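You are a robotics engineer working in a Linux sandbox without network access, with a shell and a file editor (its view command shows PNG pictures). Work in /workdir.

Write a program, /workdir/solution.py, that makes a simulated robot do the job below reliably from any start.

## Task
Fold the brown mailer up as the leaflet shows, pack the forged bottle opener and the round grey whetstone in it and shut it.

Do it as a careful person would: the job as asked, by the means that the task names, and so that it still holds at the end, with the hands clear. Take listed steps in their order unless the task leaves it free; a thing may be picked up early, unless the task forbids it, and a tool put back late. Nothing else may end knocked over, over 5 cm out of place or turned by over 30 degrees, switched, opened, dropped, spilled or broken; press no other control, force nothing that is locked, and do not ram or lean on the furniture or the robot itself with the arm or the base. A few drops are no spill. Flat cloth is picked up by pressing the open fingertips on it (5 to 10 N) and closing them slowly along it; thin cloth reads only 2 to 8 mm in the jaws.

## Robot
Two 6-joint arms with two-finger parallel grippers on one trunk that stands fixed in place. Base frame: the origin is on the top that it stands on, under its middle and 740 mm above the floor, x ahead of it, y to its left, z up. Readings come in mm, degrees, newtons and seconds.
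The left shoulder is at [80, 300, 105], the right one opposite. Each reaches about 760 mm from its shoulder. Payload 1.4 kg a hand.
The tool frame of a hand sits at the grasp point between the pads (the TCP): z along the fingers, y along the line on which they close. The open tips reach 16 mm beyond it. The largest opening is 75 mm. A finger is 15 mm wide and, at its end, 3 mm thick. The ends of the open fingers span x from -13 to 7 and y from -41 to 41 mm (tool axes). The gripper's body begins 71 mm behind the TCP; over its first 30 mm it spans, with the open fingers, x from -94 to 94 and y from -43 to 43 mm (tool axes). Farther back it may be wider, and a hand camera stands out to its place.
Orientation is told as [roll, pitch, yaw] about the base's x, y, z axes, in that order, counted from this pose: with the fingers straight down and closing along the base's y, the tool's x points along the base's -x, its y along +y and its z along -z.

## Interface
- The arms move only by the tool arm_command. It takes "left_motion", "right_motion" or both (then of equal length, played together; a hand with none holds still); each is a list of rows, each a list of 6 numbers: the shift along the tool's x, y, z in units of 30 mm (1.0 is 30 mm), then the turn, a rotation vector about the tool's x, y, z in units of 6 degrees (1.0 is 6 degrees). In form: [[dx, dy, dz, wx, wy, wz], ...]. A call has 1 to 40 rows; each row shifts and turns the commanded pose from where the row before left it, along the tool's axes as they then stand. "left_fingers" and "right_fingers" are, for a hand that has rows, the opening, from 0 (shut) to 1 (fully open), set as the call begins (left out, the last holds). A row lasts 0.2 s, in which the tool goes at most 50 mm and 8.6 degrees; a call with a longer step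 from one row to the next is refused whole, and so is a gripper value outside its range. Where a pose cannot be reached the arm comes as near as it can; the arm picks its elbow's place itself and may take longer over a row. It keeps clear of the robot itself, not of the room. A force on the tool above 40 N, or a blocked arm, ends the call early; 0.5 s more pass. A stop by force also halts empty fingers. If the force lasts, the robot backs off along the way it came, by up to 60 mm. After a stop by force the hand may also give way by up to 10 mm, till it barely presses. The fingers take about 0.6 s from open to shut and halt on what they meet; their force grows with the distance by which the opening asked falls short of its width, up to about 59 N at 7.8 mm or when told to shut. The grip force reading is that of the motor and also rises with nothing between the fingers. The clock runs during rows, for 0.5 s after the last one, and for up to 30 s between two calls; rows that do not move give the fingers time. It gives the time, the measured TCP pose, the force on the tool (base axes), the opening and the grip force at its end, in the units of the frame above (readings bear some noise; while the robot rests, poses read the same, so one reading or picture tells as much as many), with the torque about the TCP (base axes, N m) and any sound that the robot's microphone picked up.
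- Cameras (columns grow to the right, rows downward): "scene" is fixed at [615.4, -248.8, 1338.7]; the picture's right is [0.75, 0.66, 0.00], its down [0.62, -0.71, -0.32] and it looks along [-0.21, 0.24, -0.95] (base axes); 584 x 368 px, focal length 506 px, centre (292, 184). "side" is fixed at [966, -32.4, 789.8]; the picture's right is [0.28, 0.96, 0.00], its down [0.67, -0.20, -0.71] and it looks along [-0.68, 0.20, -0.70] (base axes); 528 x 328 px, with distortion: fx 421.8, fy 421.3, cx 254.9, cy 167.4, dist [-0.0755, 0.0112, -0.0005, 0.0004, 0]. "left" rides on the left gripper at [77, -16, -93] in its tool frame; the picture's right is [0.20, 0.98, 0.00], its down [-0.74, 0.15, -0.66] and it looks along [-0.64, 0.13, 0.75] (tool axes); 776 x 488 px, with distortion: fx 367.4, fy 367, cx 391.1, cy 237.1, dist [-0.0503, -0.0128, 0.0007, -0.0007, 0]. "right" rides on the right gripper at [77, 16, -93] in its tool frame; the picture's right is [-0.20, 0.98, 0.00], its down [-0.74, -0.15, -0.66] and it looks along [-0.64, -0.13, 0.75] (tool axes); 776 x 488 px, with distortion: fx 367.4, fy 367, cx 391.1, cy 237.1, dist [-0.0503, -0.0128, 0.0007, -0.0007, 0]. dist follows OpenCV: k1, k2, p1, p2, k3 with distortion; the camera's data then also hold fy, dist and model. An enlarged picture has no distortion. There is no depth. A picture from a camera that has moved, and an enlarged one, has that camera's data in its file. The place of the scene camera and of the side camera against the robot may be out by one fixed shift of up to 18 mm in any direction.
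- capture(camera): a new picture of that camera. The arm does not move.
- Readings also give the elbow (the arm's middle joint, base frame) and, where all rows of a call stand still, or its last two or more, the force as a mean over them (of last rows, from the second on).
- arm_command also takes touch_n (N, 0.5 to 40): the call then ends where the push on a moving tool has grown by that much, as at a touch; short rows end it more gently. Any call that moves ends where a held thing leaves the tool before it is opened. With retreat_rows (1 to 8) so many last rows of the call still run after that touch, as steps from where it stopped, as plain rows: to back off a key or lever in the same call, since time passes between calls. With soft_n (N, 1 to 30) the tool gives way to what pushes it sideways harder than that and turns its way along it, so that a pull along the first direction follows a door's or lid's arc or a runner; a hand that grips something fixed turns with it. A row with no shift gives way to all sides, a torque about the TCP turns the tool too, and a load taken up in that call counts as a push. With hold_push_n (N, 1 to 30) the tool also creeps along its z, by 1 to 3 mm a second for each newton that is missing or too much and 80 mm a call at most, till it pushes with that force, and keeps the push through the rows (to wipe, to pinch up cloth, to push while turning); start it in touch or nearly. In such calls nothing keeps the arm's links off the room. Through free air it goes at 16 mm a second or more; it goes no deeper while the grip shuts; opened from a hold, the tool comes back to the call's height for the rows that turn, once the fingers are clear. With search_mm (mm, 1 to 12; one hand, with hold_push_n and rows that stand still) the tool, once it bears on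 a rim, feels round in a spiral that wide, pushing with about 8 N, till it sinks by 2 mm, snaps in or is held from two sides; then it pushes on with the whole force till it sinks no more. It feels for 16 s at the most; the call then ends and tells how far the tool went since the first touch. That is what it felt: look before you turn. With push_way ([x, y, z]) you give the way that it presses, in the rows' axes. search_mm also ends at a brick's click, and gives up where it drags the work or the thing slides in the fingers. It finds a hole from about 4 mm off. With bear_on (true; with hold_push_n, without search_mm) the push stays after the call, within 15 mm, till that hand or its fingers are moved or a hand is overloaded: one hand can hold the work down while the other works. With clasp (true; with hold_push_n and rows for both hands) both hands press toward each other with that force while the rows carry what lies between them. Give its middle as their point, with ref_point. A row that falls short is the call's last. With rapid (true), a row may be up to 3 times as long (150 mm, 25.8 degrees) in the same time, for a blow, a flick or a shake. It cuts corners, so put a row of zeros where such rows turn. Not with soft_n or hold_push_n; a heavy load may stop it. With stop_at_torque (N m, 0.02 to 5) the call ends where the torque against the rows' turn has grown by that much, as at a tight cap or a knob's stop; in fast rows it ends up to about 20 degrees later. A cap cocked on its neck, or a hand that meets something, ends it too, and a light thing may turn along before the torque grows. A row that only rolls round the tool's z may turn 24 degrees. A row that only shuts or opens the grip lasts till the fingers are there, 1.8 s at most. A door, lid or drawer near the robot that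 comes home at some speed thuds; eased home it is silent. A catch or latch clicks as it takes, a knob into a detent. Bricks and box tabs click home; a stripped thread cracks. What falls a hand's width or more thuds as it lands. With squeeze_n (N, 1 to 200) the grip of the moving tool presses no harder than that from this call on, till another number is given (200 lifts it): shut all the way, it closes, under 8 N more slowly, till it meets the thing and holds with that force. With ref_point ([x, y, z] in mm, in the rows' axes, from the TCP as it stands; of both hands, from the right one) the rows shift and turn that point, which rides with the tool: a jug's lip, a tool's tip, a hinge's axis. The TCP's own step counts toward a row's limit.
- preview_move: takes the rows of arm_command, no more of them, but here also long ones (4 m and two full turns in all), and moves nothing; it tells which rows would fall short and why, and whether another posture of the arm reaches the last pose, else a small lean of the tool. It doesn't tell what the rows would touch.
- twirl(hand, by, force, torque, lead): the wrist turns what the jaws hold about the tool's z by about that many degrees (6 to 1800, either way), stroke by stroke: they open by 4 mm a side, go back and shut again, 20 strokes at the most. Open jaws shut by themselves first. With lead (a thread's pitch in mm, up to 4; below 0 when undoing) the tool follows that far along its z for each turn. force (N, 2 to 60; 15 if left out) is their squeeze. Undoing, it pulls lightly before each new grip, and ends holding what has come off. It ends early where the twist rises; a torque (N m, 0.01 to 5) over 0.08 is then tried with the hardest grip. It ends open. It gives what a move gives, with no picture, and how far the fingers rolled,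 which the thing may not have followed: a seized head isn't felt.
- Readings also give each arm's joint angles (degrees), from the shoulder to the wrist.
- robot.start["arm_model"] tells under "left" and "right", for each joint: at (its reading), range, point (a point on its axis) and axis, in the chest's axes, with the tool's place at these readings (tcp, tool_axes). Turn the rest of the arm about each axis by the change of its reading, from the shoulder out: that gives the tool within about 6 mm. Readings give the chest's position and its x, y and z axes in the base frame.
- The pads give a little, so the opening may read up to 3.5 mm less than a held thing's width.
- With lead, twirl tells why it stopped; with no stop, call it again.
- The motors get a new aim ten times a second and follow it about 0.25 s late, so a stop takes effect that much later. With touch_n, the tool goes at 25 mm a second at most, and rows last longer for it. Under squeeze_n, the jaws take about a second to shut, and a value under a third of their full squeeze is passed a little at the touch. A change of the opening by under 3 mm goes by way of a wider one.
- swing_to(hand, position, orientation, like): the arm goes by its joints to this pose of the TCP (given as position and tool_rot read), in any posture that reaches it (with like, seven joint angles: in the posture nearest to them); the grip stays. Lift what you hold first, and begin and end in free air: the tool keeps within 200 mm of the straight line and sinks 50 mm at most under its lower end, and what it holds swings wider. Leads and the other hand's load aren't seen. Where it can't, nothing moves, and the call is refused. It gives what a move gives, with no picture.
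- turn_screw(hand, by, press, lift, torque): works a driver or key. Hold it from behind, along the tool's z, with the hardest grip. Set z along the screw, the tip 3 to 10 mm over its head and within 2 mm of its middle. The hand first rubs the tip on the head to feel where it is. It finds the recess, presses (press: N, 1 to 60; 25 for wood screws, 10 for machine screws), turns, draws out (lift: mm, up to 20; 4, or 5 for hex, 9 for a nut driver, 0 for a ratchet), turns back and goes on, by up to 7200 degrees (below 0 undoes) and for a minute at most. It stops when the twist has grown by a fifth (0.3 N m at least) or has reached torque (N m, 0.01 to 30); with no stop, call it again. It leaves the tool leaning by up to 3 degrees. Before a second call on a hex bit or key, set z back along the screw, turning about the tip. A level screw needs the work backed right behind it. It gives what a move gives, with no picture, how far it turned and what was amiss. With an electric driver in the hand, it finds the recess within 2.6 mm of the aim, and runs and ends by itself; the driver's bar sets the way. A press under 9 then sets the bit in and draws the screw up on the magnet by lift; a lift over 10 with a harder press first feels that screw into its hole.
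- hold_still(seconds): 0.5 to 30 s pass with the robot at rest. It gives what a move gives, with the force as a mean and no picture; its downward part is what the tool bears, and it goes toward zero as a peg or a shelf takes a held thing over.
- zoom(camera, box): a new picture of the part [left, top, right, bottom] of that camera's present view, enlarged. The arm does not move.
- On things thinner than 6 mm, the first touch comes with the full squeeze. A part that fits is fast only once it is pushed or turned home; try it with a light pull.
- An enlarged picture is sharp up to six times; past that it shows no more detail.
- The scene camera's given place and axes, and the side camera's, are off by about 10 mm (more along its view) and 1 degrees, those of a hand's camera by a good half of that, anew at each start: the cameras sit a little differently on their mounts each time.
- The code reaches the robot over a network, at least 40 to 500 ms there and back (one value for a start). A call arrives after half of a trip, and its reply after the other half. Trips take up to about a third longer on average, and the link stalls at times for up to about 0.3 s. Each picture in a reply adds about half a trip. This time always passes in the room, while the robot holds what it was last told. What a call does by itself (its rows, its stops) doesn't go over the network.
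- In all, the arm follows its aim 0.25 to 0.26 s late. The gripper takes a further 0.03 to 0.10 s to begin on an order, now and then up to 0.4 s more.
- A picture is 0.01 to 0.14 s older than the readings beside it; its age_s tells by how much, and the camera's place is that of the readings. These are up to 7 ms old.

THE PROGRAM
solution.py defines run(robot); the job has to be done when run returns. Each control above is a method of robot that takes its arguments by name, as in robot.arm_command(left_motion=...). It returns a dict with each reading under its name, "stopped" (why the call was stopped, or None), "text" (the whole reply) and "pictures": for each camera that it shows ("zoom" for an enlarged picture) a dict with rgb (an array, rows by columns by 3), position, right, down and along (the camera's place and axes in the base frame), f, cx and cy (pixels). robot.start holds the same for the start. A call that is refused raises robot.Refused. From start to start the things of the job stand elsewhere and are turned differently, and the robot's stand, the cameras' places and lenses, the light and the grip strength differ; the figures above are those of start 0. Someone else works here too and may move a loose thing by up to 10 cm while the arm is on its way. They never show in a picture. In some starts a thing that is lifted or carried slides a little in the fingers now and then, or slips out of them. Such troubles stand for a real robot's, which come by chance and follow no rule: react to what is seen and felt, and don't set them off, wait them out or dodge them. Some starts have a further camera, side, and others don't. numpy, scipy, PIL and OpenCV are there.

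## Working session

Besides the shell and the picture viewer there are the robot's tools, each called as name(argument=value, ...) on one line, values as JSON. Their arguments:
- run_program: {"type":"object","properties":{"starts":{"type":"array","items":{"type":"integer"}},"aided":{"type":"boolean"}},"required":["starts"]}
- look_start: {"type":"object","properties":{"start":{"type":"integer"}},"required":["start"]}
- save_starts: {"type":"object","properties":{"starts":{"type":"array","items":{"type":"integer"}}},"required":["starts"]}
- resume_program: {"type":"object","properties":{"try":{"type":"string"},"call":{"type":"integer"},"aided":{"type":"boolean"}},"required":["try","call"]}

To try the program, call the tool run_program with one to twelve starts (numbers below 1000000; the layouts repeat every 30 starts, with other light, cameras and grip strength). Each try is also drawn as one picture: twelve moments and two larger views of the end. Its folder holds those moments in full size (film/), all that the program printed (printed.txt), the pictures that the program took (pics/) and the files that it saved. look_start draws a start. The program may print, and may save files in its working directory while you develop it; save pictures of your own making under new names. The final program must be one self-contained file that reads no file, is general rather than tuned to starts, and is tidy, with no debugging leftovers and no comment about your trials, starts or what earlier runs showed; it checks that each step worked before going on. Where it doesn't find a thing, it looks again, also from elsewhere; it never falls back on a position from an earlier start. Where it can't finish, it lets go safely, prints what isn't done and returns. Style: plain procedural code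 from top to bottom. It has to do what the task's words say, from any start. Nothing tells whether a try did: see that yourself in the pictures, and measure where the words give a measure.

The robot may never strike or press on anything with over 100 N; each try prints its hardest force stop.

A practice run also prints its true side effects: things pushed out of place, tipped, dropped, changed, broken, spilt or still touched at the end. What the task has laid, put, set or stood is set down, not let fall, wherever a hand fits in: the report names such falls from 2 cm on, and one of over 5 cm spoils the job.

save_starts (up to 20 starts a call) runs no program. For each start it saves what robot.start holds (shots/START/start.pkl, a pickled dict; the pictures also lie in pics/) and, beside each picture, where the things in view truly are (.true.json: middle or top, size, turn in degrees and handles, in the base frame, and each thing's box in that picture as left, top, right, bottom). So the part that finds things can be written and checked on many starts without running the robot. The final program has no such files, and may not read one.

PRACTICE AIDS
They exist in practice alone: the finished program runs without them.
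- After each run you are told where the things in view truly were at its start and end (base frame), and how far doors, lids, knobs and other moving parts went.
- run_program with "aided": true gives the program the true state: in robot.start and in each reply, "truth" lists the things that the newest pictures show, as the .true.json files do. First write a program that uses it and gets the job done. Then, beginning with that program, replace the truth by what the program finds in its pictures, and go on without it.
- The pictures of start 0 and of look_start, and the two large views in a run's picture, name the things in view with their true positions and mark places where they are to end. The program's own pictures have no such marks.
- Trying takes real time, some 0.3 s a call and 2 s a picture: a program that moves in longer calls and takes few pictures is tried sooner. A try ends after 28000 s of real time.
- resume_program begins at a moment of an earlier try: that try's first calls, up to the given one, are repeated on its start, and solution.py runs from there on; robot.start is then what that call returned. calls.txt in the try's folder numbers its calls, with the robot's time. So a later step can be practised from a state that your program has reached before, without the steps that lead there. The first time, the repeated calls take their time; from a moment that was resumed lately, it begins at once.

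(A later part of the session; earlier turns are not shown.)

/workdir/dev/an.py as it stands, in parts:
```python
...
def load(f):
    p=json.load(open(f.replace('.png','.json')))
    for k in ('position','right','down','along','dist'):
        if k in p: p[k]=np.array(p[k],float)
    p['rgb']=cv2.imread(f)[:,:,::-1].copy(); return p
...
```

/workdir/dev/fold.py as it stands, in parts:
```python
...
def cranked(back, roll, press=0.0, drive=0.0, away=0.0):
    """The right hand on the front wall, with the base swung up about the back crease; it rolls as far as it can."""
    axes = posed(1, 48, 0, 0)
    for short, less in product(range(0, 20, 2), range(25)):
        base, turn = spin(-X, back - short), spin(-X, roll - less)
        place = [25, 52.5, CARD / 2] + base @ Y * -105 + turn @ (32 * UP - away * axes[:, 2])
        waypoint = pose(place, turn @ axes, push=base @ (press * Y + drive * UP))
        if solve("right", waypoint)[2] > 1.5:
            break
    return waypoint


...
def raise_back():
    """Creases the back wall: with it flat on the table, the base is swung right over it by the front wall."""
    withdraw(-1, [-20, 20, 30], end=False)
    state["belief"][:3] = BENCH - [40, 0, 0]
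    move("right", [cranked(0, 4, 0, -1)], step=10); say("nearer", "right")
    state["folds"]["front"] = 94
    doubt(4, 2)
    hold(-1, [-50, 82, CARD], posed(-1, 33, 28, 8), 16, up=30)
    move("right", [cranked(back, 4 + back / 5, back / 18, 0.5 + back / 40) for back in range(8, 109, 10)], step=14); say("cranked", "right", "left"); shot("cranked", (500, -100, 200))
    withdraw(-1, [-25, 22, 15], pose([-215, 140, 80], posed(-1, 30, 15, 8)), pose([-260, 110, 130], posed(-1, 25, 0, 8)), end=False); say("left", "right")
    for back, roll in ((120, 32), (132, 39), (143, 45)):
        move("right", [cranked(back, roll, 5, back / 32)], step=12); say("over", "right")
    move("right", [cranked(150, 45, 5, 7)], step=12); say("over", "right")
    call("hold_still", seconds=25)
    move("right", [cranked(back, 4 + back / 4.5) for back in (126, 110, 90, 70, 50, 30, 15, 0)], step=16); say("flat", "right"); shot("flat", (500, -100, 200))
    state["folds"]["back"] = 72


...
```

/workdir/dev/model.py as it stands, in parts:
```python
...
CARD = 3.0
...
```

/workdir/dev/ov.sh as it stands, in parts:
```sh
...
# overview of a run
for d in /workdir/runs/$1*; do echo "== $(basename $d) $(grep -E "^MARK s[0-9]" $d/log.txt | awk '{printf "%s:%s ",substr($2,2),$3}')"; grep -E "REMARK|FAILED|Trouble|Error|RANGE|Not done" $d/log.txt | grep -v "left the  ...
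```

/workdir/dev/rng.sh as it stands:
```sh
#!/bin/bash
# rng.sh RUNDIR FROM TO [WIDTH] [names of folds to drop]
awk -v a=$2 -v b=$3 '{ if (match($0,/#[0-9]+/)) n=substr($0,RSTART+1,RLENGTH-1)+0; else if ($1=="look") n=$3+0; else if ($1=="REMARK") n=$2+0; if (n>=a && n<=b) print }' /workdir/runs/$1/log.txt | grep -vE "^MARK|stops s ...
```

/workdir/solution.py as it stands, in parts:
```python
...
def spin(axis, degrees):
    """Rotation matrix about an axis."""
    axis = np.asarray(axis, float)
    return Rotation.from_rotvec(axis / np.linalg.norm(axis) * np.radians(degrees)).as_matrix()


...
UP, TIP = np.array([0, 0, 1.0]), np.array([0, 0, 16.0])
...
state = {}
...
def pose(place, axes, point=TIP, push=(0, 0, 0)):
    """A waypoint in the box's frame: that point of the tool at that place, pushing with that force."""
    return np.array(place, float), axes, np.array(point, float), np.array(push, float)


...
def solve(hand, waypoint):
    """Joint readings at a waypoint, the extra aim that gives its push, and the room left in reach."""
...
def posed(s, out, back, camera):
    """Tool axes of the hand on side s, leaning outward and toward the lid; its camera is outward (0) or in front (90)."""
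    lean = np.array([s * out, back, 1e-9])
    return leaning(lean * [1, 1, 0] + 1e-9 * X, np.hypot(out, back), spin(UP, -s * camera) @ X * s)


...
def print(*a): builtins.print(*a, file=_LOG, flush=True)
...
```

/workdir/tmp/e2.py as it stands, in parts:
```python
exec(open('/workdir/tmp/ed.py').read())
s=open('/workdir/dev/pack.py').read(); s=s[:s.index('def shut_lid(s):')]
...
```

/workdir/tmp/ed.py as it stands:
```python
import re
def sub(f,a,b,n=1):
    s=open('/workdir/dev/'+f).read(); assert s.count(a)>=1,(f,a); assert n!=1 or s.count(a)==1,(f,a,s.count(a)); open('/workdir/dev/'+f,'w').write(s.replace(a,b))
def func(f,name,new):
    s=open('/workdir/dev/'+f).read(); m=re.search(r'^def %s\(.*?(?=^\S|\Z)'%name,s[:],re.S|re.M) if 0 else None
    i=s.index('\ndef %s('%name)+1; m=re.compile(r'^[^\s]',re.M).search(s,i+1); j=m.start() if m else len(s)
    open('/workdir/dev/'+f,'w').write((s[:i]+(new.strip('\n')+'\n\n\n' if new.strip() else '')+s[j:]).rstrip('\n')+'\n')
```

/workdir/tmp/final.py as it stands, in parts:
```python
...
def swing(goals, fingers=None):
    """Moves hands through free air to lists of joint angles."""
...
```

```bash
cd /workdir && cat > tmp/c2.py <<'EOF'
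import os,numpy as np
os.chdir('/workdir/tmp'); G={}; exec(open('/workdir/solution.py').read(),G); globals().update({k:v for k,v in G.items() if k!='print'})
np.set_printoptions(precision=0,suppress=True)
state.update(belief=np.r_[190,4,-90,np.zeros(12)],folds={})
for out in (48,40,56):
  for back,roll in ((132,39),(143,45),(150,45),(148,50),(148,55),(148,60)):
    axes=posed(1,out,0,0); base,turn=spin(-X,back),spin(-X,roll)
    place=[25,52.5,1.5]+base@Y*-105+turn@(32*UP)
    q,e,room=solve('right',pose(place,turn@axes,push=base@(5*Y+7*UP))); print(out,back,roll,place,q,e.round(1),round(room,1))
EOF
python3 tmp/c2.py; python3 - <<'EOF'
import pickle,numpy as np
for s,n in((94,161),(99,113),(119,None)):
    L=pickle.load(open(f'/workdir/runs/068_start{s}/log.pkl','rb'))
    if n: r=L[n-1][2]; print(r['right_joint angles'],r['right_contact_force'],L[n-1][3]['belief'].round(1),L[n-1][3]['goal']['right'].round(0))
EOF
```

```text
48 132 39 [ 25. 143. 104.] [ 25.  34.  76.  78.  32. -51.] [-0.  2.  1. -4.  7. -2.] 10.5
48 143 45 [ 25. 159.  87.] [ 24.  44.  66.  86.  30. -55.] [-0.  2.  1. -4.  7. -2.] 1.6
48 150 45 [ 25. 166.  77.] [ 23.  47.  64.  86.  30. -56.] [ 0.  2.  1. -3.  6. -1.] 1.7
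48 148 50 [ 25. 166.  78.] [ 23.  52.  57.  94.  28. -58.] [ 0.  2.  1. -4.  6. -2.] -6.3
48 148 55 [ 25. 168.  75.] [ 22.  58.  49. 103.  26. -61.] [ 0.  2.  1. -5.  6. -2.] -15.0
48 148 60 [ 25. 169.  73.] [ 22.  65.  40. 113.  25. -64.] [ 0.  2.  1. -6.  6. -2.] -24.8
40 132 39 [ 25. 143. 104.] [ 27.  40.  64.  89.  38. -54.] [-0.  2.  1. -5.  6. -2.] -0.8
40 143 45 [ 25. 159.  87.] [ 26.  52.  51.  99.  36. -58.] [-0.  2.  1. -5.  6. -2.] -10.7
40 150 45 [ 25. 166.  77.] [ 25.  54.  49.  99.  36. -59.] [ 0.  2.  1. -4.  6. -1.] -10.8
40 148 50 [ 25. 166.  78.] [ 25.  61.  39. 108.  34. -61.] [ 0.  2.  1. -5.  6. -2.] -20.4
40 148 55 [ 25. 168.  75.] [ 24.  73.  19. 123.  32. -64.] [ 0.  2.  1. -6.  5. -2.] -34.7
40 148 60 [ 25. 169.  73.] [ 24.  78.  14. 130.  31. -67.] [ 0.  2.  1. -7.  5. -2.] -42.2
56 132 39 [ 25. 143. 104.] [ 23.  28.  88.  64.  26. -46.] [-0.  2.  1. -3.  8. -2.] 23.7
56 143 45 [ 25. 159.  87.] [ 22.  38.  79.  73.  24. -50.] [-0.  2.  1. -3.  8. -2.] 15.5
56 150 45 [ 25. 166.  77.] [ 21.  40.  77.  72.  24. -50.] [ 0.  2.  1. -2.  7. -1.] 15.6
56 148 50 [ 25. 166.  78.] [ 21.  44.  72.  80.  22. -52.] [ 0.  2.  1. -3.  7. -2.] 8.1
56 148 55 [ 25. 168.  75.] [ 20.  50.  66.  88.  20. -55.] [ 0.  2.  1. -4.  7. -2.] 0.2
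56 148 60 [ 25. 169.  73.] [ 20.  55.  60.  96.  19. -58.] [ 0.  2.  1. -5.  7. -2.] -8.3
[22.3, 45.3, 0.0, 63.3, 85.4, 26.3, -51.7] [-1.9, 1.0, 10.9] [198.1   6.  -91.    1.5  -0.6   0.8  -0.9   1.4  -0.3  -0.2   1.7  -0.9
   2.3   2.7  -2.8] [ 23.  46.  63.  84.  27. -52.]
[22.3, 45.4, 0.0, 62.3, 84.9, 31.2, -49.0] [-0.9, -1.5, 10.9] [ 2.001e+02  6.400e+00 -9.210e+01  1.800e+00 -1.000e-01  6.000e-01
  9.000e-01  3.500e+00 -1.300e+00 -7.000e-01  8.000e-01  1.000e+00
  1.600e+00 -2.500e+00 -3.800e+00] [ 23.  46.  63.  83.  32. -50.]
```

```bash
cd /workdir && cat dev/e33.py dev/lid.sh; sed -i 's/for out in (48,40,56):/for out,bx in ((48,150),(48,130),(48,110)):\n  state["belief"][0]=bx/; s/((132,39),(143,45),(150,45),(148,50),(148,55),(148,60))/((143,45),(148,50),(150,55),(154,55),(154,60))/' tmp/c2.py; python3 tmp/c2.py; python3 dev/build.py e33; S=5 MU=.55 MT=.27 python3 dev/sim.py 230 4 -90 front=22 | sed -E 's/ +/ /g' | cut -c1-170 | grep -vE "^MARK" | tail -25
```

```text
def trial():
    state['belief'][:3]=SIM.box()[0]; state['folds']=SIM.folds(); travel({HAND[s]:[porch(s) if state['folds']['outer+']<80 or os.environ['S'][:2] in('10','11') else beside(s)] for s in HAND})
    state['leaflet']=np.array([9e3,0,0])
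    if 'T' in os.environ:
        o,w=eval(os.environ['T']); SIM.put('opener',*o); SIM.put('stone',*w); state['things']={n:SIM.thing(n)[0] for n in JAWS}
    if 'STAND' in os.environ: STAND[0]=float(os.environ['STAND'])
    for i in eval(os.environ['S']+','): STEPS[i][1](*STEPS[i][2]); say('DONE '+STEPS[i][0])
    if 'T' in os.environ: print([(to_box([*SIM.thing(n)[0][:2],SIM.thing(n)[1]]),round(wrapped(SIM.thing(n)[0][2]+90))) for n in JAWS])
#!/bin/bash
# lid.sh EXPERIMENT [x y yaw] [folds]: replica from a finished tray
e=$1; shift; cd /workdir; python3 dev/build.py $e; python3 dev/sim.py ${1:-238} ${2:-0} ${3:--90} front=90 back=90 front_ear=90 back_ear=90 outer=90 top=90 inner=90 "${@:4}" | sed -E 's/ ~?(outer|top|inner|fe|be|front|back).?=[-0-9]+//g' | grep -v "SIM click" | cut -c1-220
48 143 45 [ 25. 159.  87.] [ 26.  34.  82.  76.  29. -50.] [-0.  2.  1. -4.  7. -2.] 12.2
48 148 50 [ 25. 166.  78.] [ 25.  41.  77.  82.  27. -54.] [ 0.  2.  1. -4.  7. -2.] 5.6
48 150 55 [ 25. 170.  72.] [ 24.  47.  71.  90.  26. -57.] [ 0.  2.  1. -4.  7. -2.] -1.6
48 154 55 [ 25. 173.  66.] [ 24.  48.  70.  89.  26. -57.] [ 0.  2.  1. -4.  6. -2.] -1.4
48 154 60 [ 25. 175.  64.] [ 24.  53.  64.  97.  24. -61.] [ 0.  2.  1. -5.  6. -2.] -9.4
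48 143 45 [ 25. 159.  87.] [ 27.  29.  90.  71.  29. -48.] [-0.  2.  1. -3.  7. -2.] 17.0
48 148 50 [ 25. 166.  78.] [ 26.  36.  84.  77.  27. -51.] [ 0.  2.  1. -4.  7. -2.] 10.9
48 150 55 [ 25. 170.  72.] [ 25.  42.  79.  84.  25. -55.] [ 0.  2.  1. -4.  7. -2.] 4.1
48 154 55 [ 25. 173.  66.] [ 25.  43.  79.  84.  25. -55.] [ 0.  2.  1. -4.  7. -2.] 4.3
48 154 60 [ 25. 175.  64.] [ 25.  48.  74.  91.  24. -59.] [ 0.  2.  1. -5.  6. -2.] -3.2
48 143 45 [ 25. 159.  87.] [ 29.  25.  96.  66.  28. -45.] [-0.  2.  1. -3.  7. -2.] 21.7
48 148 50 [ 25. 166.  78.] [ 27.  31.  92.  72.  26. -48.] [ 0.  2.  1. -3.  7. -2.] 16.0
48 150 55 [ 25. 170.  72.] [ 27.  37.  87.  78.  25. -52.] [ 0.  2.  1. -4.  7. -2.] 9.6
48 154 55 [ 25. 173.  66.] [ 26.  38.  86.  78.  25. -52.] [ 0.  2.  1. -4.  7. -2.] 9.9
48 154 60 [ 25. 175.  64.] [ 26.  43.  82.  85.  23. -56.] [ 0.  2.  1. -4.  7. -2.] 2.7
 SIM SELF 13 right railA/right post
met #8 t16 R [ 18 -88 12] w40 off [-1 0 1] | box [230 3 -89] 2 0 front=15
 SIM SELF 12 right fingB/left railA
drawn #9 t18 R [ 17 -78 34] w40 off [ 1 -7 -3] | box [230 2 -89] 2 0 front=38
 SIM SELF 8 right fingB/left railA
drawn #10 t21 R [ 18 -43 57] w40 off [-7 -6 4] | box [233 1 -88] 2 0 front=77
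gripped #13 t26 R [ 21 -56 37] w3 off [-4 2 4] | box [233 0 -89] 2 0 front=79
nearer #15 t30 R [ 20 -43 38] w3 off [-5 7 5] | box [198 1 -90] 2 0 front=92
cranked #19 t40 R [ 20 86 138] w3 off [ -5 -13 7] L [-48 83 6] w0 off [2 1 4] | box [255 -1 -88] 54 97 front=23 back=97
left #20 t44 R [ 24 90 137] w3 off [-1 -9 7] | box [261 -4 -90] 54 96 front=24 back=96
over #21 t46 R [ 23 115 131] w3 off [-2 -7 11] | box [273 -3 -90] 52 108 front=17 back=107
over #22 t47 R [ 23 143 109] w3 off [-2 0 5] | box [280 -4 -89] 42 130 back=129
over #23 t48 R [ 22 149 97] w3 off [-3 -9 9] | box [280 -2 -90] 38 137 front=1 back=136
over #24 t50 R [ 23 155 90] w3 off [ -2 -11 13] | box [282 -2 -91] 37 143 front=-4 back=140 lid=3
flat #26 t80 R [ 25 -49 34] w3 off [0 1 1] | box [196 -4 -90] 4 1 front=93 back=72
 SIM HIT {'left wrist motor/tuck': 1.2}
free #32 t93 | box [231 -4 -89] 2 0 front=54 back=74
free #33 t93 | box [231 -4 -89] 2 0 ~front=54 ~back=74
over #35 t99 R [11 -2 41] w40 off [-5 -3 6] | box [233 -6 -88] 2 0 front=135 back=74 fe+=-2 fe-=-2
front #38 t113 R [ 4 -61 89] w40 off [0 0 0] | box [234 -6 -87] 2 0 ~front=83 ~back=74 ~fe+=-1 ~fe-=-1
DONE raise the front and back walls #40 t120 | box [234 -6 -87] 2 0 front=78 back=74
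 sim 120 s, real 19 s
```

```bash
cd /workdir && python3 - <<'EOF'
exec(open('/workdir/tmp/ed.py').read())
sub('fold.py','''    """The right hand on the front wall, with the base swung up about the back crease; it rolls as far as it can."""
    axes = posed(1, 48, 0, 0)
''','''    """The right hand on the front wall, with the base swung up about the back crease. It rolls as far as it can;
    for that the crease is drawn toward the robot near the end of the swing."""
    axes, crease = posed(1, 48, 0, 0), np.interp(back, (112, 152), (52.5, -15))
''')
sub('fold.py','place = [25, 52.5, CARD / 2] + base','place = [25, crease, CARD / 2] + base')
sub('fold.py','''((120, 32), (132, 39), (143, 45)):''','''((120, 32), (133, 41), (146, 50)):''')
sub('fold.py','''cranked(150, 45, 5, 7)], step=12)''','''cranked(156, 54, 5, 7)], step=12)''')
sub('fold.py','''[cranked(back, 4 + back / 4.5) for back in (126, 110, 90, 70, 50, 30, 15, 0)]''','''[cranked(140, 44)] + [cranked(back, 4 + back / 4.5) for back in (126, 110, 90, 70, 50, 30, 15, 0)]''')
sub('fold.py','state["folds"]["back"] = 72','state["folds"]["back"] = 75')
EOF
python3 dev/build.py e33; S=5,6,7,8 MU=.55 MT=.27 python3 dev/sim.py 230 4 -90 front=22 | sed -E 's/ +/ /g; s/ ~[a-z]+[-+]?=[-0-9]+//g; s/ t[0-9]+ / /' | cut -c1-150 | grep -vE "^MARK|^ outer|^(roll|back|pinch|home)" | tail -n +7
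```

```text
gripped #13 R [ 21 -56 37] w3 off [-4 2 4] | box [233 0 -89] 2 0 front=79
nearer #15 R [ 20 -43 38] w3 off [-5 7 5] | box [198 1 -90] 2 0 front=92
cranked #19 R [ 20 86 138] w3 off [ -5 -13 7] L [-48 83 6] w0 off [2 1 4] | box [255 -1 -88] 54 97 front=23 back=97
left #20 R [ 24 90 137] w3 off [-1 -9 7] | box [261 -4 -90] 54 96 front=24 back=96
over #21 R [ 23 96 134] w3 off [ -2 -13 15] | box [263 -3 -90] 54 96 front=31 back=96
over #22 R [ 23 88 129] w3 off [ -2 -22 27] | box [257 -3 -90] 54 89 front=51 back=89
over #23 R [ 21 82 122] w2 off [ -4 -25 42] | box [252 0 -91] 54 83 front=69 back=83
over #24 R [ 18 81 118] w3 off [ -7 -26 55] | box [251 2 -92] 53 81 front=77 back=81
flat #26 R [ 21 -48 38] w3 off [-4 2 5] | box [196 -2 -89] 4 2 front=91 back=45
free #32 | box [232 -3 -89] 2 0 front=54 back=44 lid=-1
Traceback (most recent call last):
 File "solution", line 2160, in run
 File "solution", line 2149, in trial
 File "solution", line 1169, in raise_walls
 File "solution", line 651, in confirm
Stuck: the back panel stands at only 44 degrees

 sim 93 s, real 13 s
```

View /workdir/runs/068_start96/film.png

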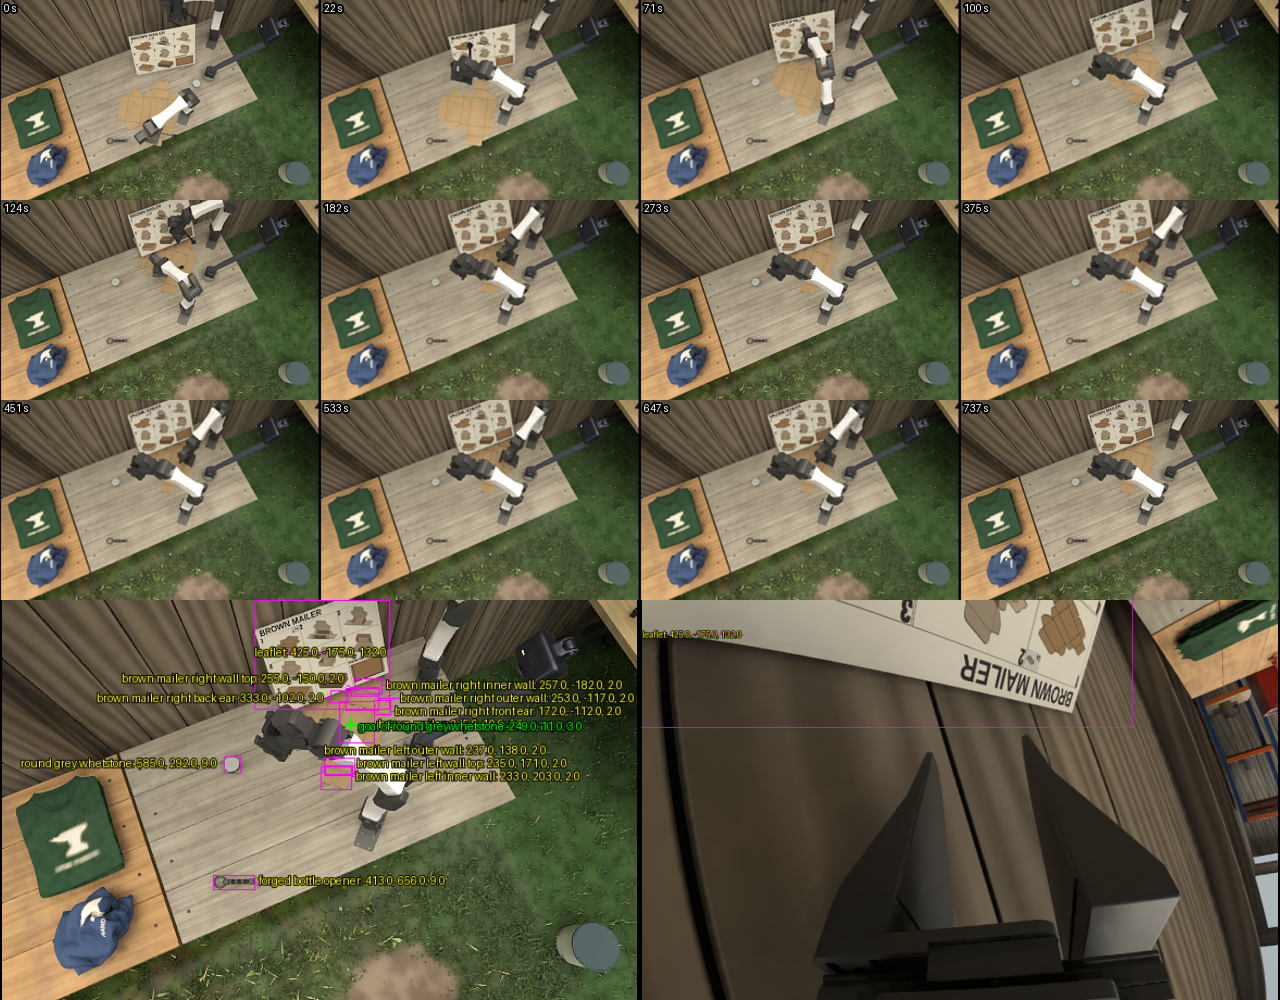

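```bash
cd /workdir && python3 - <<'EOF'
exec(open('/workdir/tmp/ed.py').read())
sub('fold.py','np.interp(back, (112, 152), (52.5, -15))','np.interp(back, (144, 156), (52.5, -15))')
sub('fold.py','''((120, 32), (133, 41), (146, 50)):''','''((120, 32), (132, 39), (144, 45), (150, 49)):''')
sub('fold.py','''[cranked(140, 44)] +''','''[cranked(144, 44)] +''')
EOF
python3 dev/build.py e33; S=5,6,7,8 MU=.55 MT=.27 python3 dev/sim.py 230 4 -90 front=22 | sed -E 's/ +/ /g; s/ ~[a-z]+[-+]?=[-0-9]+//g; s/ t[0-9]+ / /' | cut -c1-150 | grep -vE "^MARK|^ outer|^(roll|back|pinch|home)" | tail -n +9
```

```text
cranked #19 R [ 20 86 138] w3 off [ -5 -13 7] L [-48 83 6] w0 off [2 1 4] | box [255 -1 -88] 54 97 front=23 back=97
left #20 R [ 24 90 137] w3 off [-1 -9 7] | box [261 -4 -90] 54 96 front=24 back=96
over #21 R [ 23 115 131] w3 off [-2 -7 11] | box [273 -3 -90] 52 108 front=17 back=107
over #22 R [ 23 143 109] w3 off [-2 0 5] | box [280 -4 -89] 42 130 back=129
over #23 R [ 23 149 96] w3 off [ -2 -11 10] | box [279 -2 -90] 38 137 front=1 back=137
over #24 R [ 22 125 92] w3 off [-3 -9 17] | box [253 0 -91] 37 138 front=7 back=137
over #25 R [21 99 85] w2 off [-4 -7 22] | box [225 2 -92] 36 140 front=11 back=140
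flat #27 R [ 25 -49 34] w3 off [0 1 1] | box [196 -4 -90] 4 1 front=92 back=72 lid=3
 SIM HIT {'left wrist motor/tuck': 3.3}
 SIM HIT {'left wrist motor/tuck': 0.1}
free #33 | box [231 -4 -89] 2 0 front=54 back=72 lid=4
free #34 | box [231 -4 -89] 2 0
over #36 R [11 -2 41] w40 off [-5 -3 6] | box [233 -5 -88] 2 0 front=134 back=72 lid=4 fe+=-2 fe-=-2
 SIM HIT {'left wrist motor/tuck': 0.1}
front #39 R [ 4 -61 89] w40 off [0 0 0] | box [234 -6 -87] 2 0
 SIM HIT {'left wrist motor/tuck': 0.2}
DONE raise the front and back walls #41 | box [234 -6 -87] 2 0 front=78 back=72 lid=4
 SIM SELF 11 right stalk/right link1
 SIM SELF 15 right stalk/right link1
swept #47 R [ 72 -36 27] w0 off [ 1 -2 -2] | box [234 -7 -87] 2 0 front=73 back=73 lid=4 fe+=146
ear #49 R [155 -37 53] w0 off [0 0 0] | box [235 -7 -87] 2 0
swept #52 R [73 39 29] w0 off [ 2 4 -1] | box [235 -7 -87] 2 0 front=74 back=71 lid=4 fe+=84 be+=142
ear #54 R [155 38 54] w0 off [0 0 0] | box [235 -7 -87] 2 0
DONE turn the right ears in #56 | box [235 -7 -87] 2 0 front=74 back=72 lid=4 fe+=82 be+=82
 SIM SELF 15 left fingB/left link1
swept #62 L [-73 -37 27] w0 off [-1 -2 -3] | box [235 -6 -87] 2 0 front=73 back=74 lid=4 fe+=80 be+=79 fe-=147
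ear #64 L [-155 -37 53] w0 off [0 0 0] | box [235 -6 -87] 2 0
swept #67 L [-73 37 28] w0 off [-2 2 -1] | box [235 -6 -87] 2 0 front=74 back=72 lid=4 fe+=79 be+=77 fe-=84 be-=141
ear #69 L [-155 38 54] w0 off [0 0 0] | box [236 -6 -87] 2 0
DONE turn the left ears in #71 | box [236 -6 -87] 2 0 front=74 back=73 lid=4 fe+=78 be+=76 fe-=82 be-=81
holding #75 L [-38 -61 32] w3 off [0 0 0] | box [236 -7 -88] 2 0 front=74 back=74 lid=4 fe+=78 be+=76 fe-=81 be-=79
shifted #78 R [250 8 80] w24 off [0 0 0] L [-38 -60 33] w3 off [0 0 0] | box [251 33 -90] 2 0
tipped #79 L [-57 -60 53] w3 off [-1 0 -1] | box [252 44 -90] 37 21 front=77 back=74 lid=4 fe+=78 be+=76 outer-=21 fe-=81 be-=78
 SIM HIT {'right rail/inner+': 0.2}
 SIM HIT {'right rail/inner+': 1.5}
lowered #81 R [155 -5 16] w24 off [ 2 0 -3] L [-37 -61 32] w3 off [ 1 -1 0] | box [250 33 -89] 2 0 front=78 back=74 lid=4 outer+=39 top+=8 inner+=7 fe
raised #82 R [126 -5 43] w24 off [ 2 -1 -3] | box [250 33 -90] 2 0 front=77 back=74 lid=4 outer+=72 top+=1 inner+=1 fe+=85 be+=83 outer-=6 fe-=80 be-=
over #84 R [86 -3 52] w60 off [ 0 -1 2] L [-41 -53 31] w3 off [-3 -1 -2] | box [250 35 -90] 2 0 front=92 back=74 lid=4 outer+=90 top+=69 inner+=24 fe+
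caught #85 R [82 -3 53] w48 off [-1 0 2] L [-42 -53 31] w3 off [-4 -1 -2] | box [250 35 -90] 2 0 front=92 back=74 lid=4 outer+=87 top+=75 inner+=24 fe
landed #94 L [-104 2 56] w53 off [-1 0 0] | box [250 35 -90] 2 0 front=79 back=75 lid=4 outer+=85 top+=78 inner+=23 fe+=89 be+=88 outer-=4 fe-=79 be-=
pressed #95 L [-103 0 52] w37 off [-4 -1 0] | box [250 34 -90] 2 0 front=82 back=80 lid=4 outer+=85 top+=78 inner+=23 fe+=89 be+=89 outer-=5 fe-=83 be
pressed #96 L [-99 -2 47] w23 off [-4 -2 1] | box [250 34 -90] 2 0 front=86 back=85 lid=5 outer+=84 top+=78 inner+=23 fe+=89 be+=89 outer-=5 fe-=92 be
 SIM HIT {'left rail/tuck': 0.8}
 SIM HIT {'left rail/tuck': 0.2, 'right rail/tuck': 0.7}
 SIM HIT {'right rail/tuck': 0.7}
 SIM SELF 9 right wmotor/left wmotor
 SIM HIT {'right rail/tuck': 0.7, 'right rail/lid': 0.8}
 SIM click +
 SIM SELF 8 right wmotor/left wmotor
 SIM HIT {'right rail/tuck': 1.2, 'left wrist motor/tuck': 2.0}
shut #101 R [93 -5 51] w11 off [-1 -3 2] | box [252 41 -93] 3 1 front=84 back=90 lid=3 outer+=90 top+=90 inner+=91 fe+=90 be+=90 outer-=5 fe-=104 be-=
 SIM SELF 10 right wmotor/left wmotor
 SIM HIT {'left wrist motor/tuck': 2.5, 'right rail/tuck': 0.8}
 SIM HIT {'left wrist motor/tuck': 1.6, 'right rail/tuck': 1.1}
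 SIM HIT {'left wrist motor/tuck': 2.2, 'right rail/tuck': 0.9}
opened #104 R [92 -4 51] w26 off [ 0 -1 0] | box [252 40 -92] 2 0 front=82 back=88 lid=5 outer+=90 top+=90 inner+=90 fe+=90 be+=90 outer-=5 fe-=98 be-
 SIM HIT {'left wrist motor/tuck': 0.3}
 SIM HIT {'left wrist motor/tuck': 0.3}
 SIM HIT {'left wrist motor/tuck': 0.7}
 SIM HIT {'left wrist motor/tuck': 1.8}
 SIM HIT {'left wrist motor/tuck': 0.4}
 SIM HIT {'left wrist motor/tuck': 0.5}
 SIM HIT {'left wrist motor/tuck': 1.7}
 SIM HIT {'left wrist motor/tuck': 0.4}
 SIM HIT {'left wrist motor/tuck': 1.0}
side #114 | box [251 37 -92] 2 0
DONE lock the right side wall #114 | box [251 37 -92] 2 0
 sim 285 s, real 35 s
```

```bash
cd /workdir && cp bak/068/fold.py dev/fold.py && cat dev/e36.py; dev/rng.sh 065_start69 200 226 170 'lid|tuck|wing'; sed -n '214,226p' runs/065_start69/calls.txt | cut -c1-100; ls runs/067*/; head -c 600 runs/067*/log.txt
```

```text
def trial():
    n=_D['n']; s=1
    def rest():
        roll_side(s); square_side(s); withdraw(s, [15 * s, -10, 40]); withdraw(-s, [-10 * s, 0, 40]); doubt(5, 2); see(HAND[s], {"front": 6, "back": 6}); say("side")
    try:
        if n==211: rest(); return
        if n<200:
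            kept = state["belief"][:3].copy(); press_ears(-s); state["belief"][:3] = kept; rest(); return
    except Stuck as t: print('Trouble',t)
    with suppress(Stuck): let_go()
    spring_back()
    try: find_again(STEPS[8][3])
    except Stuck as t: print('Trouble',t)
    print(attempt(*STEPS[8][1:]))
shut #200 R [94 -3 50] w24 off [0 1 0] | [261 45 -87] fe-=78 front=77 be-=98 fe+=89 be+=89 outer+=89 top+=42 outer-=4 inner+=112 
roll #201 R [91 -5 54] w20 off [-3 -1 4] | [260 46 -88] 3.0 1 fe-=79 front=77 be-=99 fe+=89 be+=89 outer+=89 top+=38 outer-=4 inner+=113 
roll #202 R [92 -4 53] w18 off [-3 -1 3] | [261 47 -88] fe-=79 front=77 be-=99 fe+=89 be+=89 outer+=89 top+=37 outer-=4 inner+=114 
roll #203 R [91 -3 53] w16 off [-3 0 3] | [261 47 -87] fe-=79 front=77 be-=99 fe+=89 be+=89 outer+=89 top+=37 outer-=4 inner+=114 
roll #204 R [92 -4 54] w16 off [-3 0 4] | [261 47 -87] fe-=79 front=77 be-=99 fe+=89 be+=89 outer+=89 top+=37 outer-=4 inner+=114 
roll #205 R [92 -4 55] w15 off [-2 0 5] | [260 48 -87] fe-=78 front=76 be-=99 fe+=89 be+=89 outer+=89 top+=36 outer-=4 inner+=115 
back #206 R [90 -8 53] w16 off [-2 -4 -2] | [260 49 -87] fe-=80 front=76 be-=100 fe+=89 be+=89 outer+=90 top+=42 outer-=4 inner+=114 
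back #207 R [88 -8 54] w18 off [-4 -5 -1] | [260 50 -88] fe-=79 front=76 be-=101 fe+=89 be+=90 outer+=90 top+=37 outer-=4 inner+=113
back #208 R [88 -9 54] w18 off [-4 -5 -1] | [260 50 -88] fe-=79 front=76 be-=101 fe+=89 be+=90 outer+=90 top+=37 outer-=4 inner+=113
back #209 R [88 -9 54] w18 off [-4 -5 -1] | [260 50 -88] fe-=79 front=76 be-=101 fe+=89 be+=90 outer+=90 top+=36 outer-=4 inner+=114
roll #210 R [90 -5 59] w14 off [-1 -2 4] | [261 50 -87] fe-=79 front=76 be-=101 fe+=89 be+=89 outer+=90 top+=34 outer-=4 inner+=116
roll #211 R [91 -4 60] w12 off [-1 -1 5] | [261 50 -87] fe-=79 front=76 be-=100 fe+=89 be+=89 outer+=90 top+=34 outer-=4 inner+=116
roll #212 R [92 -4 61] w12 off [1 -1 6] | [260 49 -87] fe-=79 be-=100 fe+=89 be+=89 outer+=90 top+=33 outer-=4 inner+=116
roll #213 R [93 -4 62] w12 off [1 -1 7] | [260 49 -87] fe-=79 be-=100 fe+=89 be+=89 outer+=90 top+=31 outer-=4 inner+=118
back #214 R [91 -7 61] w12 off [-2 -3 -1] | [261 49 -87] fe-=78 front=76 be-=100 fe+=89 be+=90 outer+=90 top+=36 outer-=4 inner+=114
back #215 R [91 -7 61] w12 off [-2 -3 -1] | [261 49 -87] fe-=78 front=76 be-=100 fe+=89 be+=89 outer+=89 top+=36 outer-=4 inner+=114
back #216 R [90 -7 61] w12 off [-3 -3 -1] | [261 49 -87] fe-=78 front=76 be-=100 fe+=89 be+=90 outer+=90 top+=35 outer-=4 inner+=114
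back #217 R [90 -7 61] w12 off [-3 -3 0] | [261 49 -87] fe-=78 front=76 be-=100 fe+=89 be+=89 outer+=89 top+=34 outer-=4 inner+=114
roll #218 R [93 -5 67] w8 off [0 -1 5] | [261 50 -87] fe-=78 be-=100 fe+=89 be+=89 outer+=90 top+=29 outer-=4 inner+=116
back #219 R [91 -7 66] w8 off [-2 -2 -1] | [261 50 -87] fe-=78 be-=100 fe+=89 be+=89 outer+=90 top+=29 outer-=4 inner+=117
back #220 R [91 -7 66] w8 off [-2 -3 -1] | [261 50 -87] fe-=78 be-=100 fe+=89 be+=89 outer+=89 top+=31 outer-=4 inner+=116
back #221 R [91 -7 66] w8 off [-2 -3 -1] | [261 50 -87] fe-=78 front=76 be-=100 fe+=89 be+=89 outer+=89 top+=32 outer-=4 inner+=115
back #222 R [91 -7 67] w5 off [-2 -3 0] | [261 50 -87] fe-=78 be-=100 fe+=89 be+=89 outer+=89 top+=37 outer-=4 inner+=108
opened #223 R [99 -7 65] w26 off [6 -3 -2] | [261 41 -87] fe-=77 front=76 be-=90 fe+=87 be+=87 outer+=84 top+=41 outer-=4 inner+=79
Trouble: the side wall's tabs did not click.
RETRY #223 | [261 41 -87] fe-=77 front=76 be-=90 fe+=87 be+=87 outer+=84 top+=41 outer-=4 inner+=79
 again scene [237.5 37.6 -88.6] 0.61063915
214 434.1 s arm_command
215 435.5 s arm_command
216 436.9 s arm_command
217 438.3 s arm_command
218 442.3 s arm_command
219 443.4 s arm_command
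220 444.8 s arm_command
221 446.4 s arm_command
222 447.8 s arm_command
223 449.2 s arm_command
224 450.0 s arm_command
225 451.2 s arm_command
226 453.0 s arm_command
calls.txt
film
film.png
fit_235.jpg
fit_236.jpg
fit_238.jpg
fit_243.jpg
fit_262.jpg
fit_263.jpg
fit_265.jpg
fit_270.jpg
fit_288.jpg
fit_289.jpg
fit_291.jpg
fit_296.jpg
fit_314.jpg
fit_315.jpg
fit_317.jpg
fit_322.jpg
log.pkl
log.txt
pics
printed.txt
solution.py
   again scene [272.5  32.6 -73.6] 0.64011633
   look left 235 good 627 0.59 chg [ -0.6   0.1   2.9 -10.4  -6.4   2.6] box [273.6  22.  -76.1] dq [ 2.3  0.5 -0.1  1.5  3.3 -1.8] front=71(1) back=63(1) outer+=65(6) top+=44(12) inner+=52(13)
   look right 236 good 437 0.71 chg [ -1.4  -0.4  -2.9   6.1 -15.2  -2. ] box [279.8  25.3 -74.5] dq [-1.7 -0.3  1.4  0.6 -3.4 -3.5] front=69(0) back=62(1) outer+=51(1) top+=32(5) inner+=73(5)
   look left 238 good 731 0.81 chg [-0.3  1.5 -0.2 -2.7  3.5 -4. ] box [277.7  26.7 -74.2] dq [ 1.   0.9 -0.   2.2  3.  -1.2] front=71(0)
holding #240 t483 L [-39 -64 
```

```bash
cd /workdir && grep -E "^(pinch|shut) #23[3-7]" runs/068_start94/log.txt | sed -E 's/.*\| box//' | cut -c1-170; echo; grep -nE "^   (grasp|near|park|search|tray|leaflet|blank)|Trouble|^lifted|^down|REMARK|DONE" runs/068_start97/log.txt | sed -E 's/np.float..//g; s/ \| box.*//; s/ +/ /g' | cut -c1-170 | head -70
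```

```text
 [266  40 -83] 2.0 0 fe-=76 front=81 inner-=1 top-=1 inner+=34 top+=67 fe+=91 outer+=90 be-=90 ~back=70 be+=102
 [265  43 -83] 2.0 0 fe-=77 front=80 inner-=1 top-=1 inner+=66 top+=58 fe+=89 outer+=89 be-=92 ~back=70 be+=94
 [265  43 -83] 2.0 0 fe-=76 front=80 inner-=1 top-=1 inner+=86 top+=52 fe+=90 outer+=90 be-=92 ~back=70 be+=94
 [263  45 -84] 2.0 0 fe-=77 front=79 inner-=1 top-=1 inner+=100 top+=48 fe+=90 outer+=90 be-=93 ~back=70 be+=93
 [262  47 -84] 5.0 2 fe-=80 front=79 inner-=1 top-=1 outer-=2 inner+=110 top+=43 fe+=90 outer+=90 be-=96 ~back=70 be+=91

1: blank (array([315., 0., 30.]), (0.8382301))
4: leaflet [310. 430. 24.] 0.7586176188361079 {'scene': array([10., 0., 0.]), 'side': array([10., -5., 0.])}
5: search bottle opener (array([ 116., -168., 300.]), (0.7205304))
6: search whetstone (array([532., 324., 0.]), (0.86672366))
7:DONE find the things #16 t21
10: grasp bottle opener ('left', -35, 180, 17, 0) 1
11: near [ 218. -318. 110.] 0.36924633 [ 116. -168. 300.]
12: search bottle opener (array([-120., -48., 205.]), (0.5081186))
13: search bottle opener (array([268., 460., 10.]), (0.55002177))
14: search bottle opener (array([268., 460., 10.]), (0.55002177))
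15: search bottle opener (array([268., 460., 10.]), (0.55002177))
16: search bottle opener (array([268., 460., 10.]), (0.55002177))
17: search bottle opener (array([268., 460., 10.]), (0.55002177))
18: search bottle opener (array([268., 460., 10.]), (0.55002177))
19: search bottle opener (array([268., 460., 10.]), (0.55002177))
20: search bottle opener (array([268., 460., 10.]), (0.55002177))
21: search bottle opener (array([268., 460., 10.]), (0.55002177))
22: search bottle opener (array([268., 460., 10.]), (0.55002177))
23: search bottle opener (array([268., 460., 10.]), (0.55002177))
24:DONE set the bottle opener aside #62 t111
27:DONE set the whetstone aside #62 t111
49:DONE slide the mailer into place #107 t167
61:DONE lift the front wall #122 t196
69: REMARK 132 ['stopped in row 1 (left hand): the force on the tool passed its limit at 40 N (the readings are from after the stop); the commanded pose is now the measur
79: REMARK 148 ['stopped in row 22 (right hand): the force on the tool passed its limit at 40 N (the readings are from after the stop); the commanded pose is now the meas
84:Trouble: the back panel stands at only 33 degrees.
111:DONE raise the front and back walls #208 t422
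123:DONE turn the right ears in #223 t462
127: REMARK 227 ["left hand out of reach, approached as far as the arm can: row 11 (row 11: the arm would meet the robot's body; short by 6.0 mm and 0.0 degrees)"]
136:DONE turn the left ears in #238 t503
173: REMARK 273 ['heard: click, click']
186:DONE lock the right side wall #284 t577
207: REMARK 309 ['stopped in row 3 (left hand): the held thing left the tool; the commanded pose is now the measured one']
218: REMARK 315 ['heard: click, click']
231:DONE lock the left side wall #326 t651
236:DONE set the tray straight #335 t666
239: grasp bottle opener ('left', 8, 180, 25, 0) 1
240: near [216. 574. 65.] 0.54088205 [268. 460. 10.]
241: grasp bottle opener ('left', 8, 180, 25, 0) 1
242: near [166. 626. 285.] 0.4842847 [216. 574. 65.]
243: grasp bottle opener ('left', 8, 0, 25, 0) 1
244: near [234. 596. 225.] 0.5092246 [166. 626. 285.]
245: grasp bottle opener ('left', 8, 0, 25, 0) 1
246: near [190. 652. 265.] 0.5311853 [234. 596. 225.]
247: grasp bottle opener ('left', 8, 0, 25, 0) 1
248: near [126. 660. 300.] 0.4733065 [190. 652. 265.]
249: grasp bottle opener ('left', -35, 0, -4, 0) 1
250: near [194. 614. 80.] 0.3866009 [126. 660. 300.]
251:Trouble: the bottle opener could not be picked up.
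259: search bottle opener (array([-132., -64., 205.]), (0.5152778))
260: search bottle opener (array([300., 692., 230.]), (0.59343874))
261: search bottle opener (array([300., 692., 230.]), (0.59343874))
262: search bottle opener (array([300., 692., 230.]), (0.59343874))
263: search bottle opener (array([300., 692., 230.]), (0.59343874))
264: search bottle opener (array([300., 692., 230.]), (0.59343874))
265: search bottle opener (array([300., 692., 230.]), (0.59343874))
266: search bottle opener (array([300., 692., 230.]), (0.59343874))
267: search bottle opener (array([300., 692., 230.]), (0.59343874))
268: search bottle opener (array([300., 692., 230.]), (0.59343874))
269: search bottle opener (array([300., 692., 230.]), (0.59343874))
270: search bottle opener (array([300., 692., 230.]), (0.59343874))
271: grasp bottle opener ('left', 8, 0, 25, 0) 1
272: near [308. 724. 50.] 0.4921145 [300. 692. 230.]
273: grasp bottle opener ('left', 8, 0, 25, 0) 1
274: near [256. 716. 100.] 0.49610534 [308. 724. 230.]
275: grasp bottle opener ('left', 8, 180, 25, 0) 1
276: near [304. 672. 40.] 0.46414933 [256. 716. 100.]
277: grasp bottle opener ('left', 8, 180, 25, 0) 1
278: near [308. 706. 50.] 0.43290424 [304. 672. 40.]
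279: search bottle opener (array([-132., -64., 205.]), (0.51155937))
```

View /workdir/runs/068_start97/film.png

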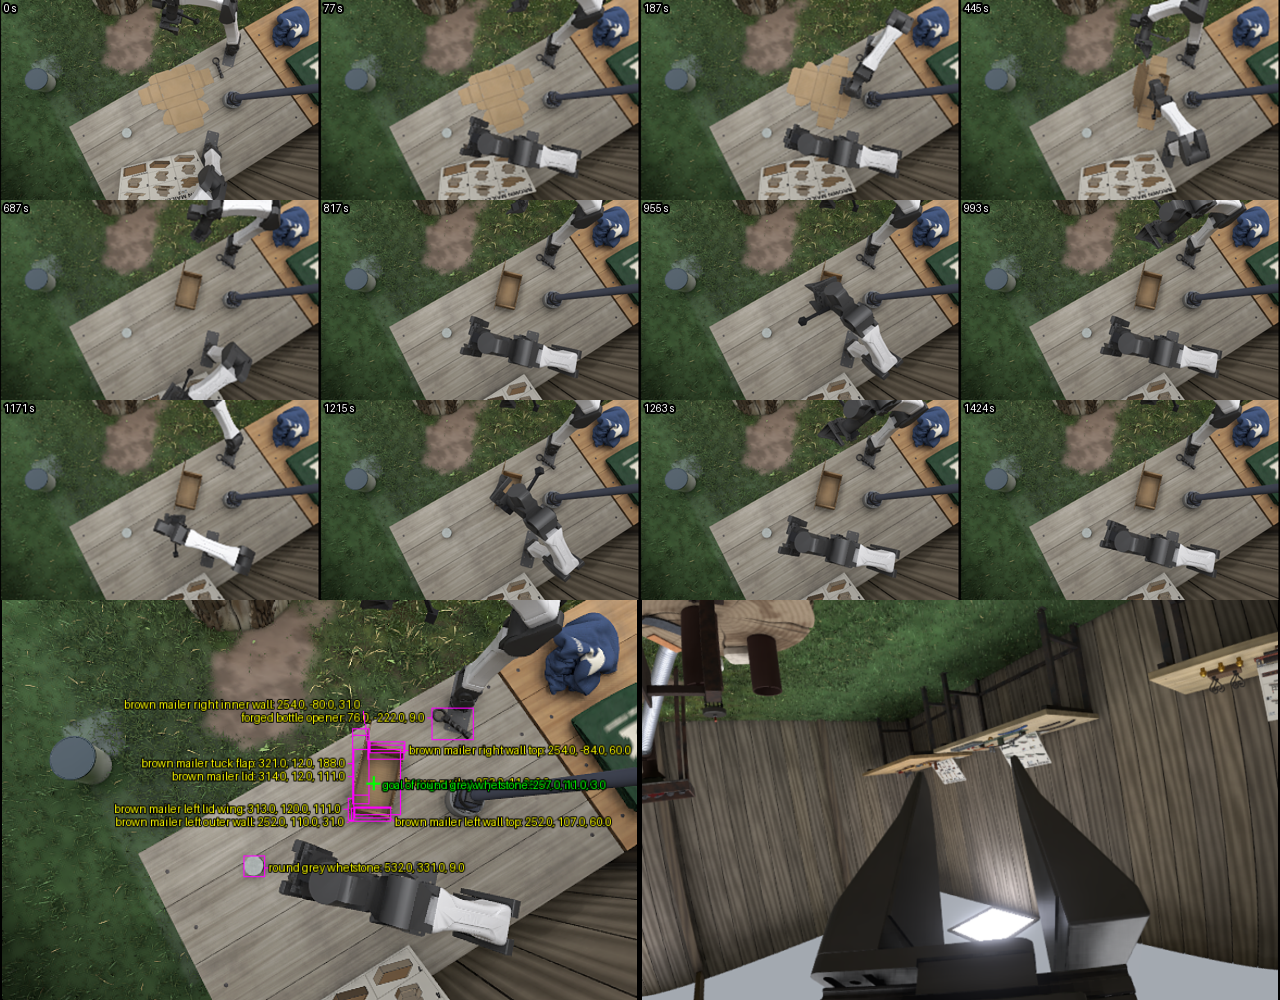

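```bash
cd /workdir && ls runs/068_start97/pics | grep png | head -14; sed -n 15,32p runs/068_start97/calls.txt | tr '\n' ';'; echo; grep -nE "^   (grasp|near|park|search|tray|leaflet|blank)|Trouble|^lifted|^down|REMARK|DONE set the" runs/068_start104/log.txt | sed -E 's/np.float..//g; s/ \| box.*//; s/ +/ /g' | cut -c1-150 | head -20; awk '{print $4}' runs/068_start104/calls.txt | sort | uniq -c; sed -n 30,45p dev/../runs/068_start97/log.txt | cut -c1-150 | head -5
```

```text
000_left.png
000_right.png
000_scene.png
000_side.png
001_scene.png
002_side.png
007_left.png
008_left.png
013_right.png
014_right.png
018_scene.png
019_side.png
030_left.png
032_scene.png
15 21.1 s capture;16 21.3 s capture;17 23.5 s arm_command;18 23.8 s preview_move;19 23.9 s preview_move;20 24.0 s preview_move;21 24.1 s preview_move;22 24.3 s preview_move;23 24.4 s preview_move;24 24.5 s preview_move;25 28.9 s arm_command;26 29.0 s capture;27 33.8 s arm_command;28 34.0 s capture;29 34.2 s capture;30 35.4 s arm_command;31 39.0 s arm_command;32 39.2 s capture;
1: blank (array([425., 90., 25.]), (0.7733019))
4: leaflet [480. 560. 64.] 0.8146633435998641 {'scene': array([-15., -5., 0.]), 'side': array([ 10., -10., 0.])}
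5: search bottle opener (array([ 72., -40., 45.]), (0.85350907))
6: search whetstone (array([652., 288., 0.]), (0.8501816))
10: grasp bottle opener ('right', 8, 180, 25, -20) 1
11: near [ 62. -52. 45.] 0.69605047 [ 72. -40. 45.]
12:lifted 10 #145 t48 R [-363 40 19] w16 off [-4 -8 -8]
13: park [180. -40. 9.4] -58.287804694096394
14:down #148 t52 R [-228 -2 16] w16 off [11 5 14]
15: grasp bottle opener ('left', 8, 180, 25, 0) 1
16: near [207.5 -30.4 5. ] 0.72931814 [201.5 -36.4 9.4]
17:lifted 1 #159 t68 L [-220 -5 20] w17 off [ 1 5 -7]
18: park [ 570. 420. -346.8] 47.8797132495051
19:down #162 t76 L [310 219 0] w17 off [-4 1 -2]
20:DONE set the bottle opener aside #165 t82
23:DONE set the whetstone aside #165 t82
145: REMARK 336 ['heard: click, click']
189: REMARK 377 ['heard: click, click']
207:DONE set the tray straight #397 t536
210: grasp bottle opener ('left', 8, 180, 25, 0) 1
    343 arm_command
     84 capture
      7 hold_still
    132 preview_move
   look left 65 good 493 0.93 chg [-0.1  0.2 -0.1 -1.2 -0.5 -0.4] box [325.3  -0.3  31.6] dq [-0.8 -0.4  1.1 -0.5 -2.5 -2.8] 
   look left 71 good 536 0.96 chg [ 0.2 -0.  -0.5 -0.3  1.9 -1.8] box [262.8 -30.4  30.2] dq [-0.8 -0.3  1.3 -0.6 -2.5 -2.8] 
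slid #71 t121 | box [265 -31  31] 2.0 0 
   look left 73 good 614 0.80 chg [-0.4 -0.3  0.   2.7 -1.8  2.4] box [263.7 -31.9  30.6] dq [-0.7 -0.2  0.7 -0.7 -2.2 -2.3] 
   look right 74 good 325 0.65 chg [ 0.1 -0.2 -0.   1.1 -0.7  1.3] box [263.7 -31.4  30.6] dq [-1.5 -0.4  0.9  0.3 -2.6 -1.2] 
```

```bash
cd /workdir && python3 - <<'EOF'
import cv2,numpy as np
a=cv2.imread('runs/068_start97/pics/030_left.png'); b=cv2.imread('runs/068_start97/pics/018_scene.png'); b=cv2.resize(b,(776,488))
cv2.imwrite('tmp/a.png',np.hstack([a,b]))
EOF
cat runs/068_start97/pics/030_left.json | head -c 600
```

```text
{"position": [19.7, -55.1, 128.7], "right": [0.721, 0.6915, -0.0455], "down": [0.3864, -0.3466, 0.8548], "along": [0.5753, -0.6338, -0.517], "f": 367.4, "cx": 391.1, "cy": 237.1, "fy": 367.0, "dist": [-0.0503, -0.0128, 0.0007, -0.0007, 0], "model": "radial", "age_s": 0.043}
```

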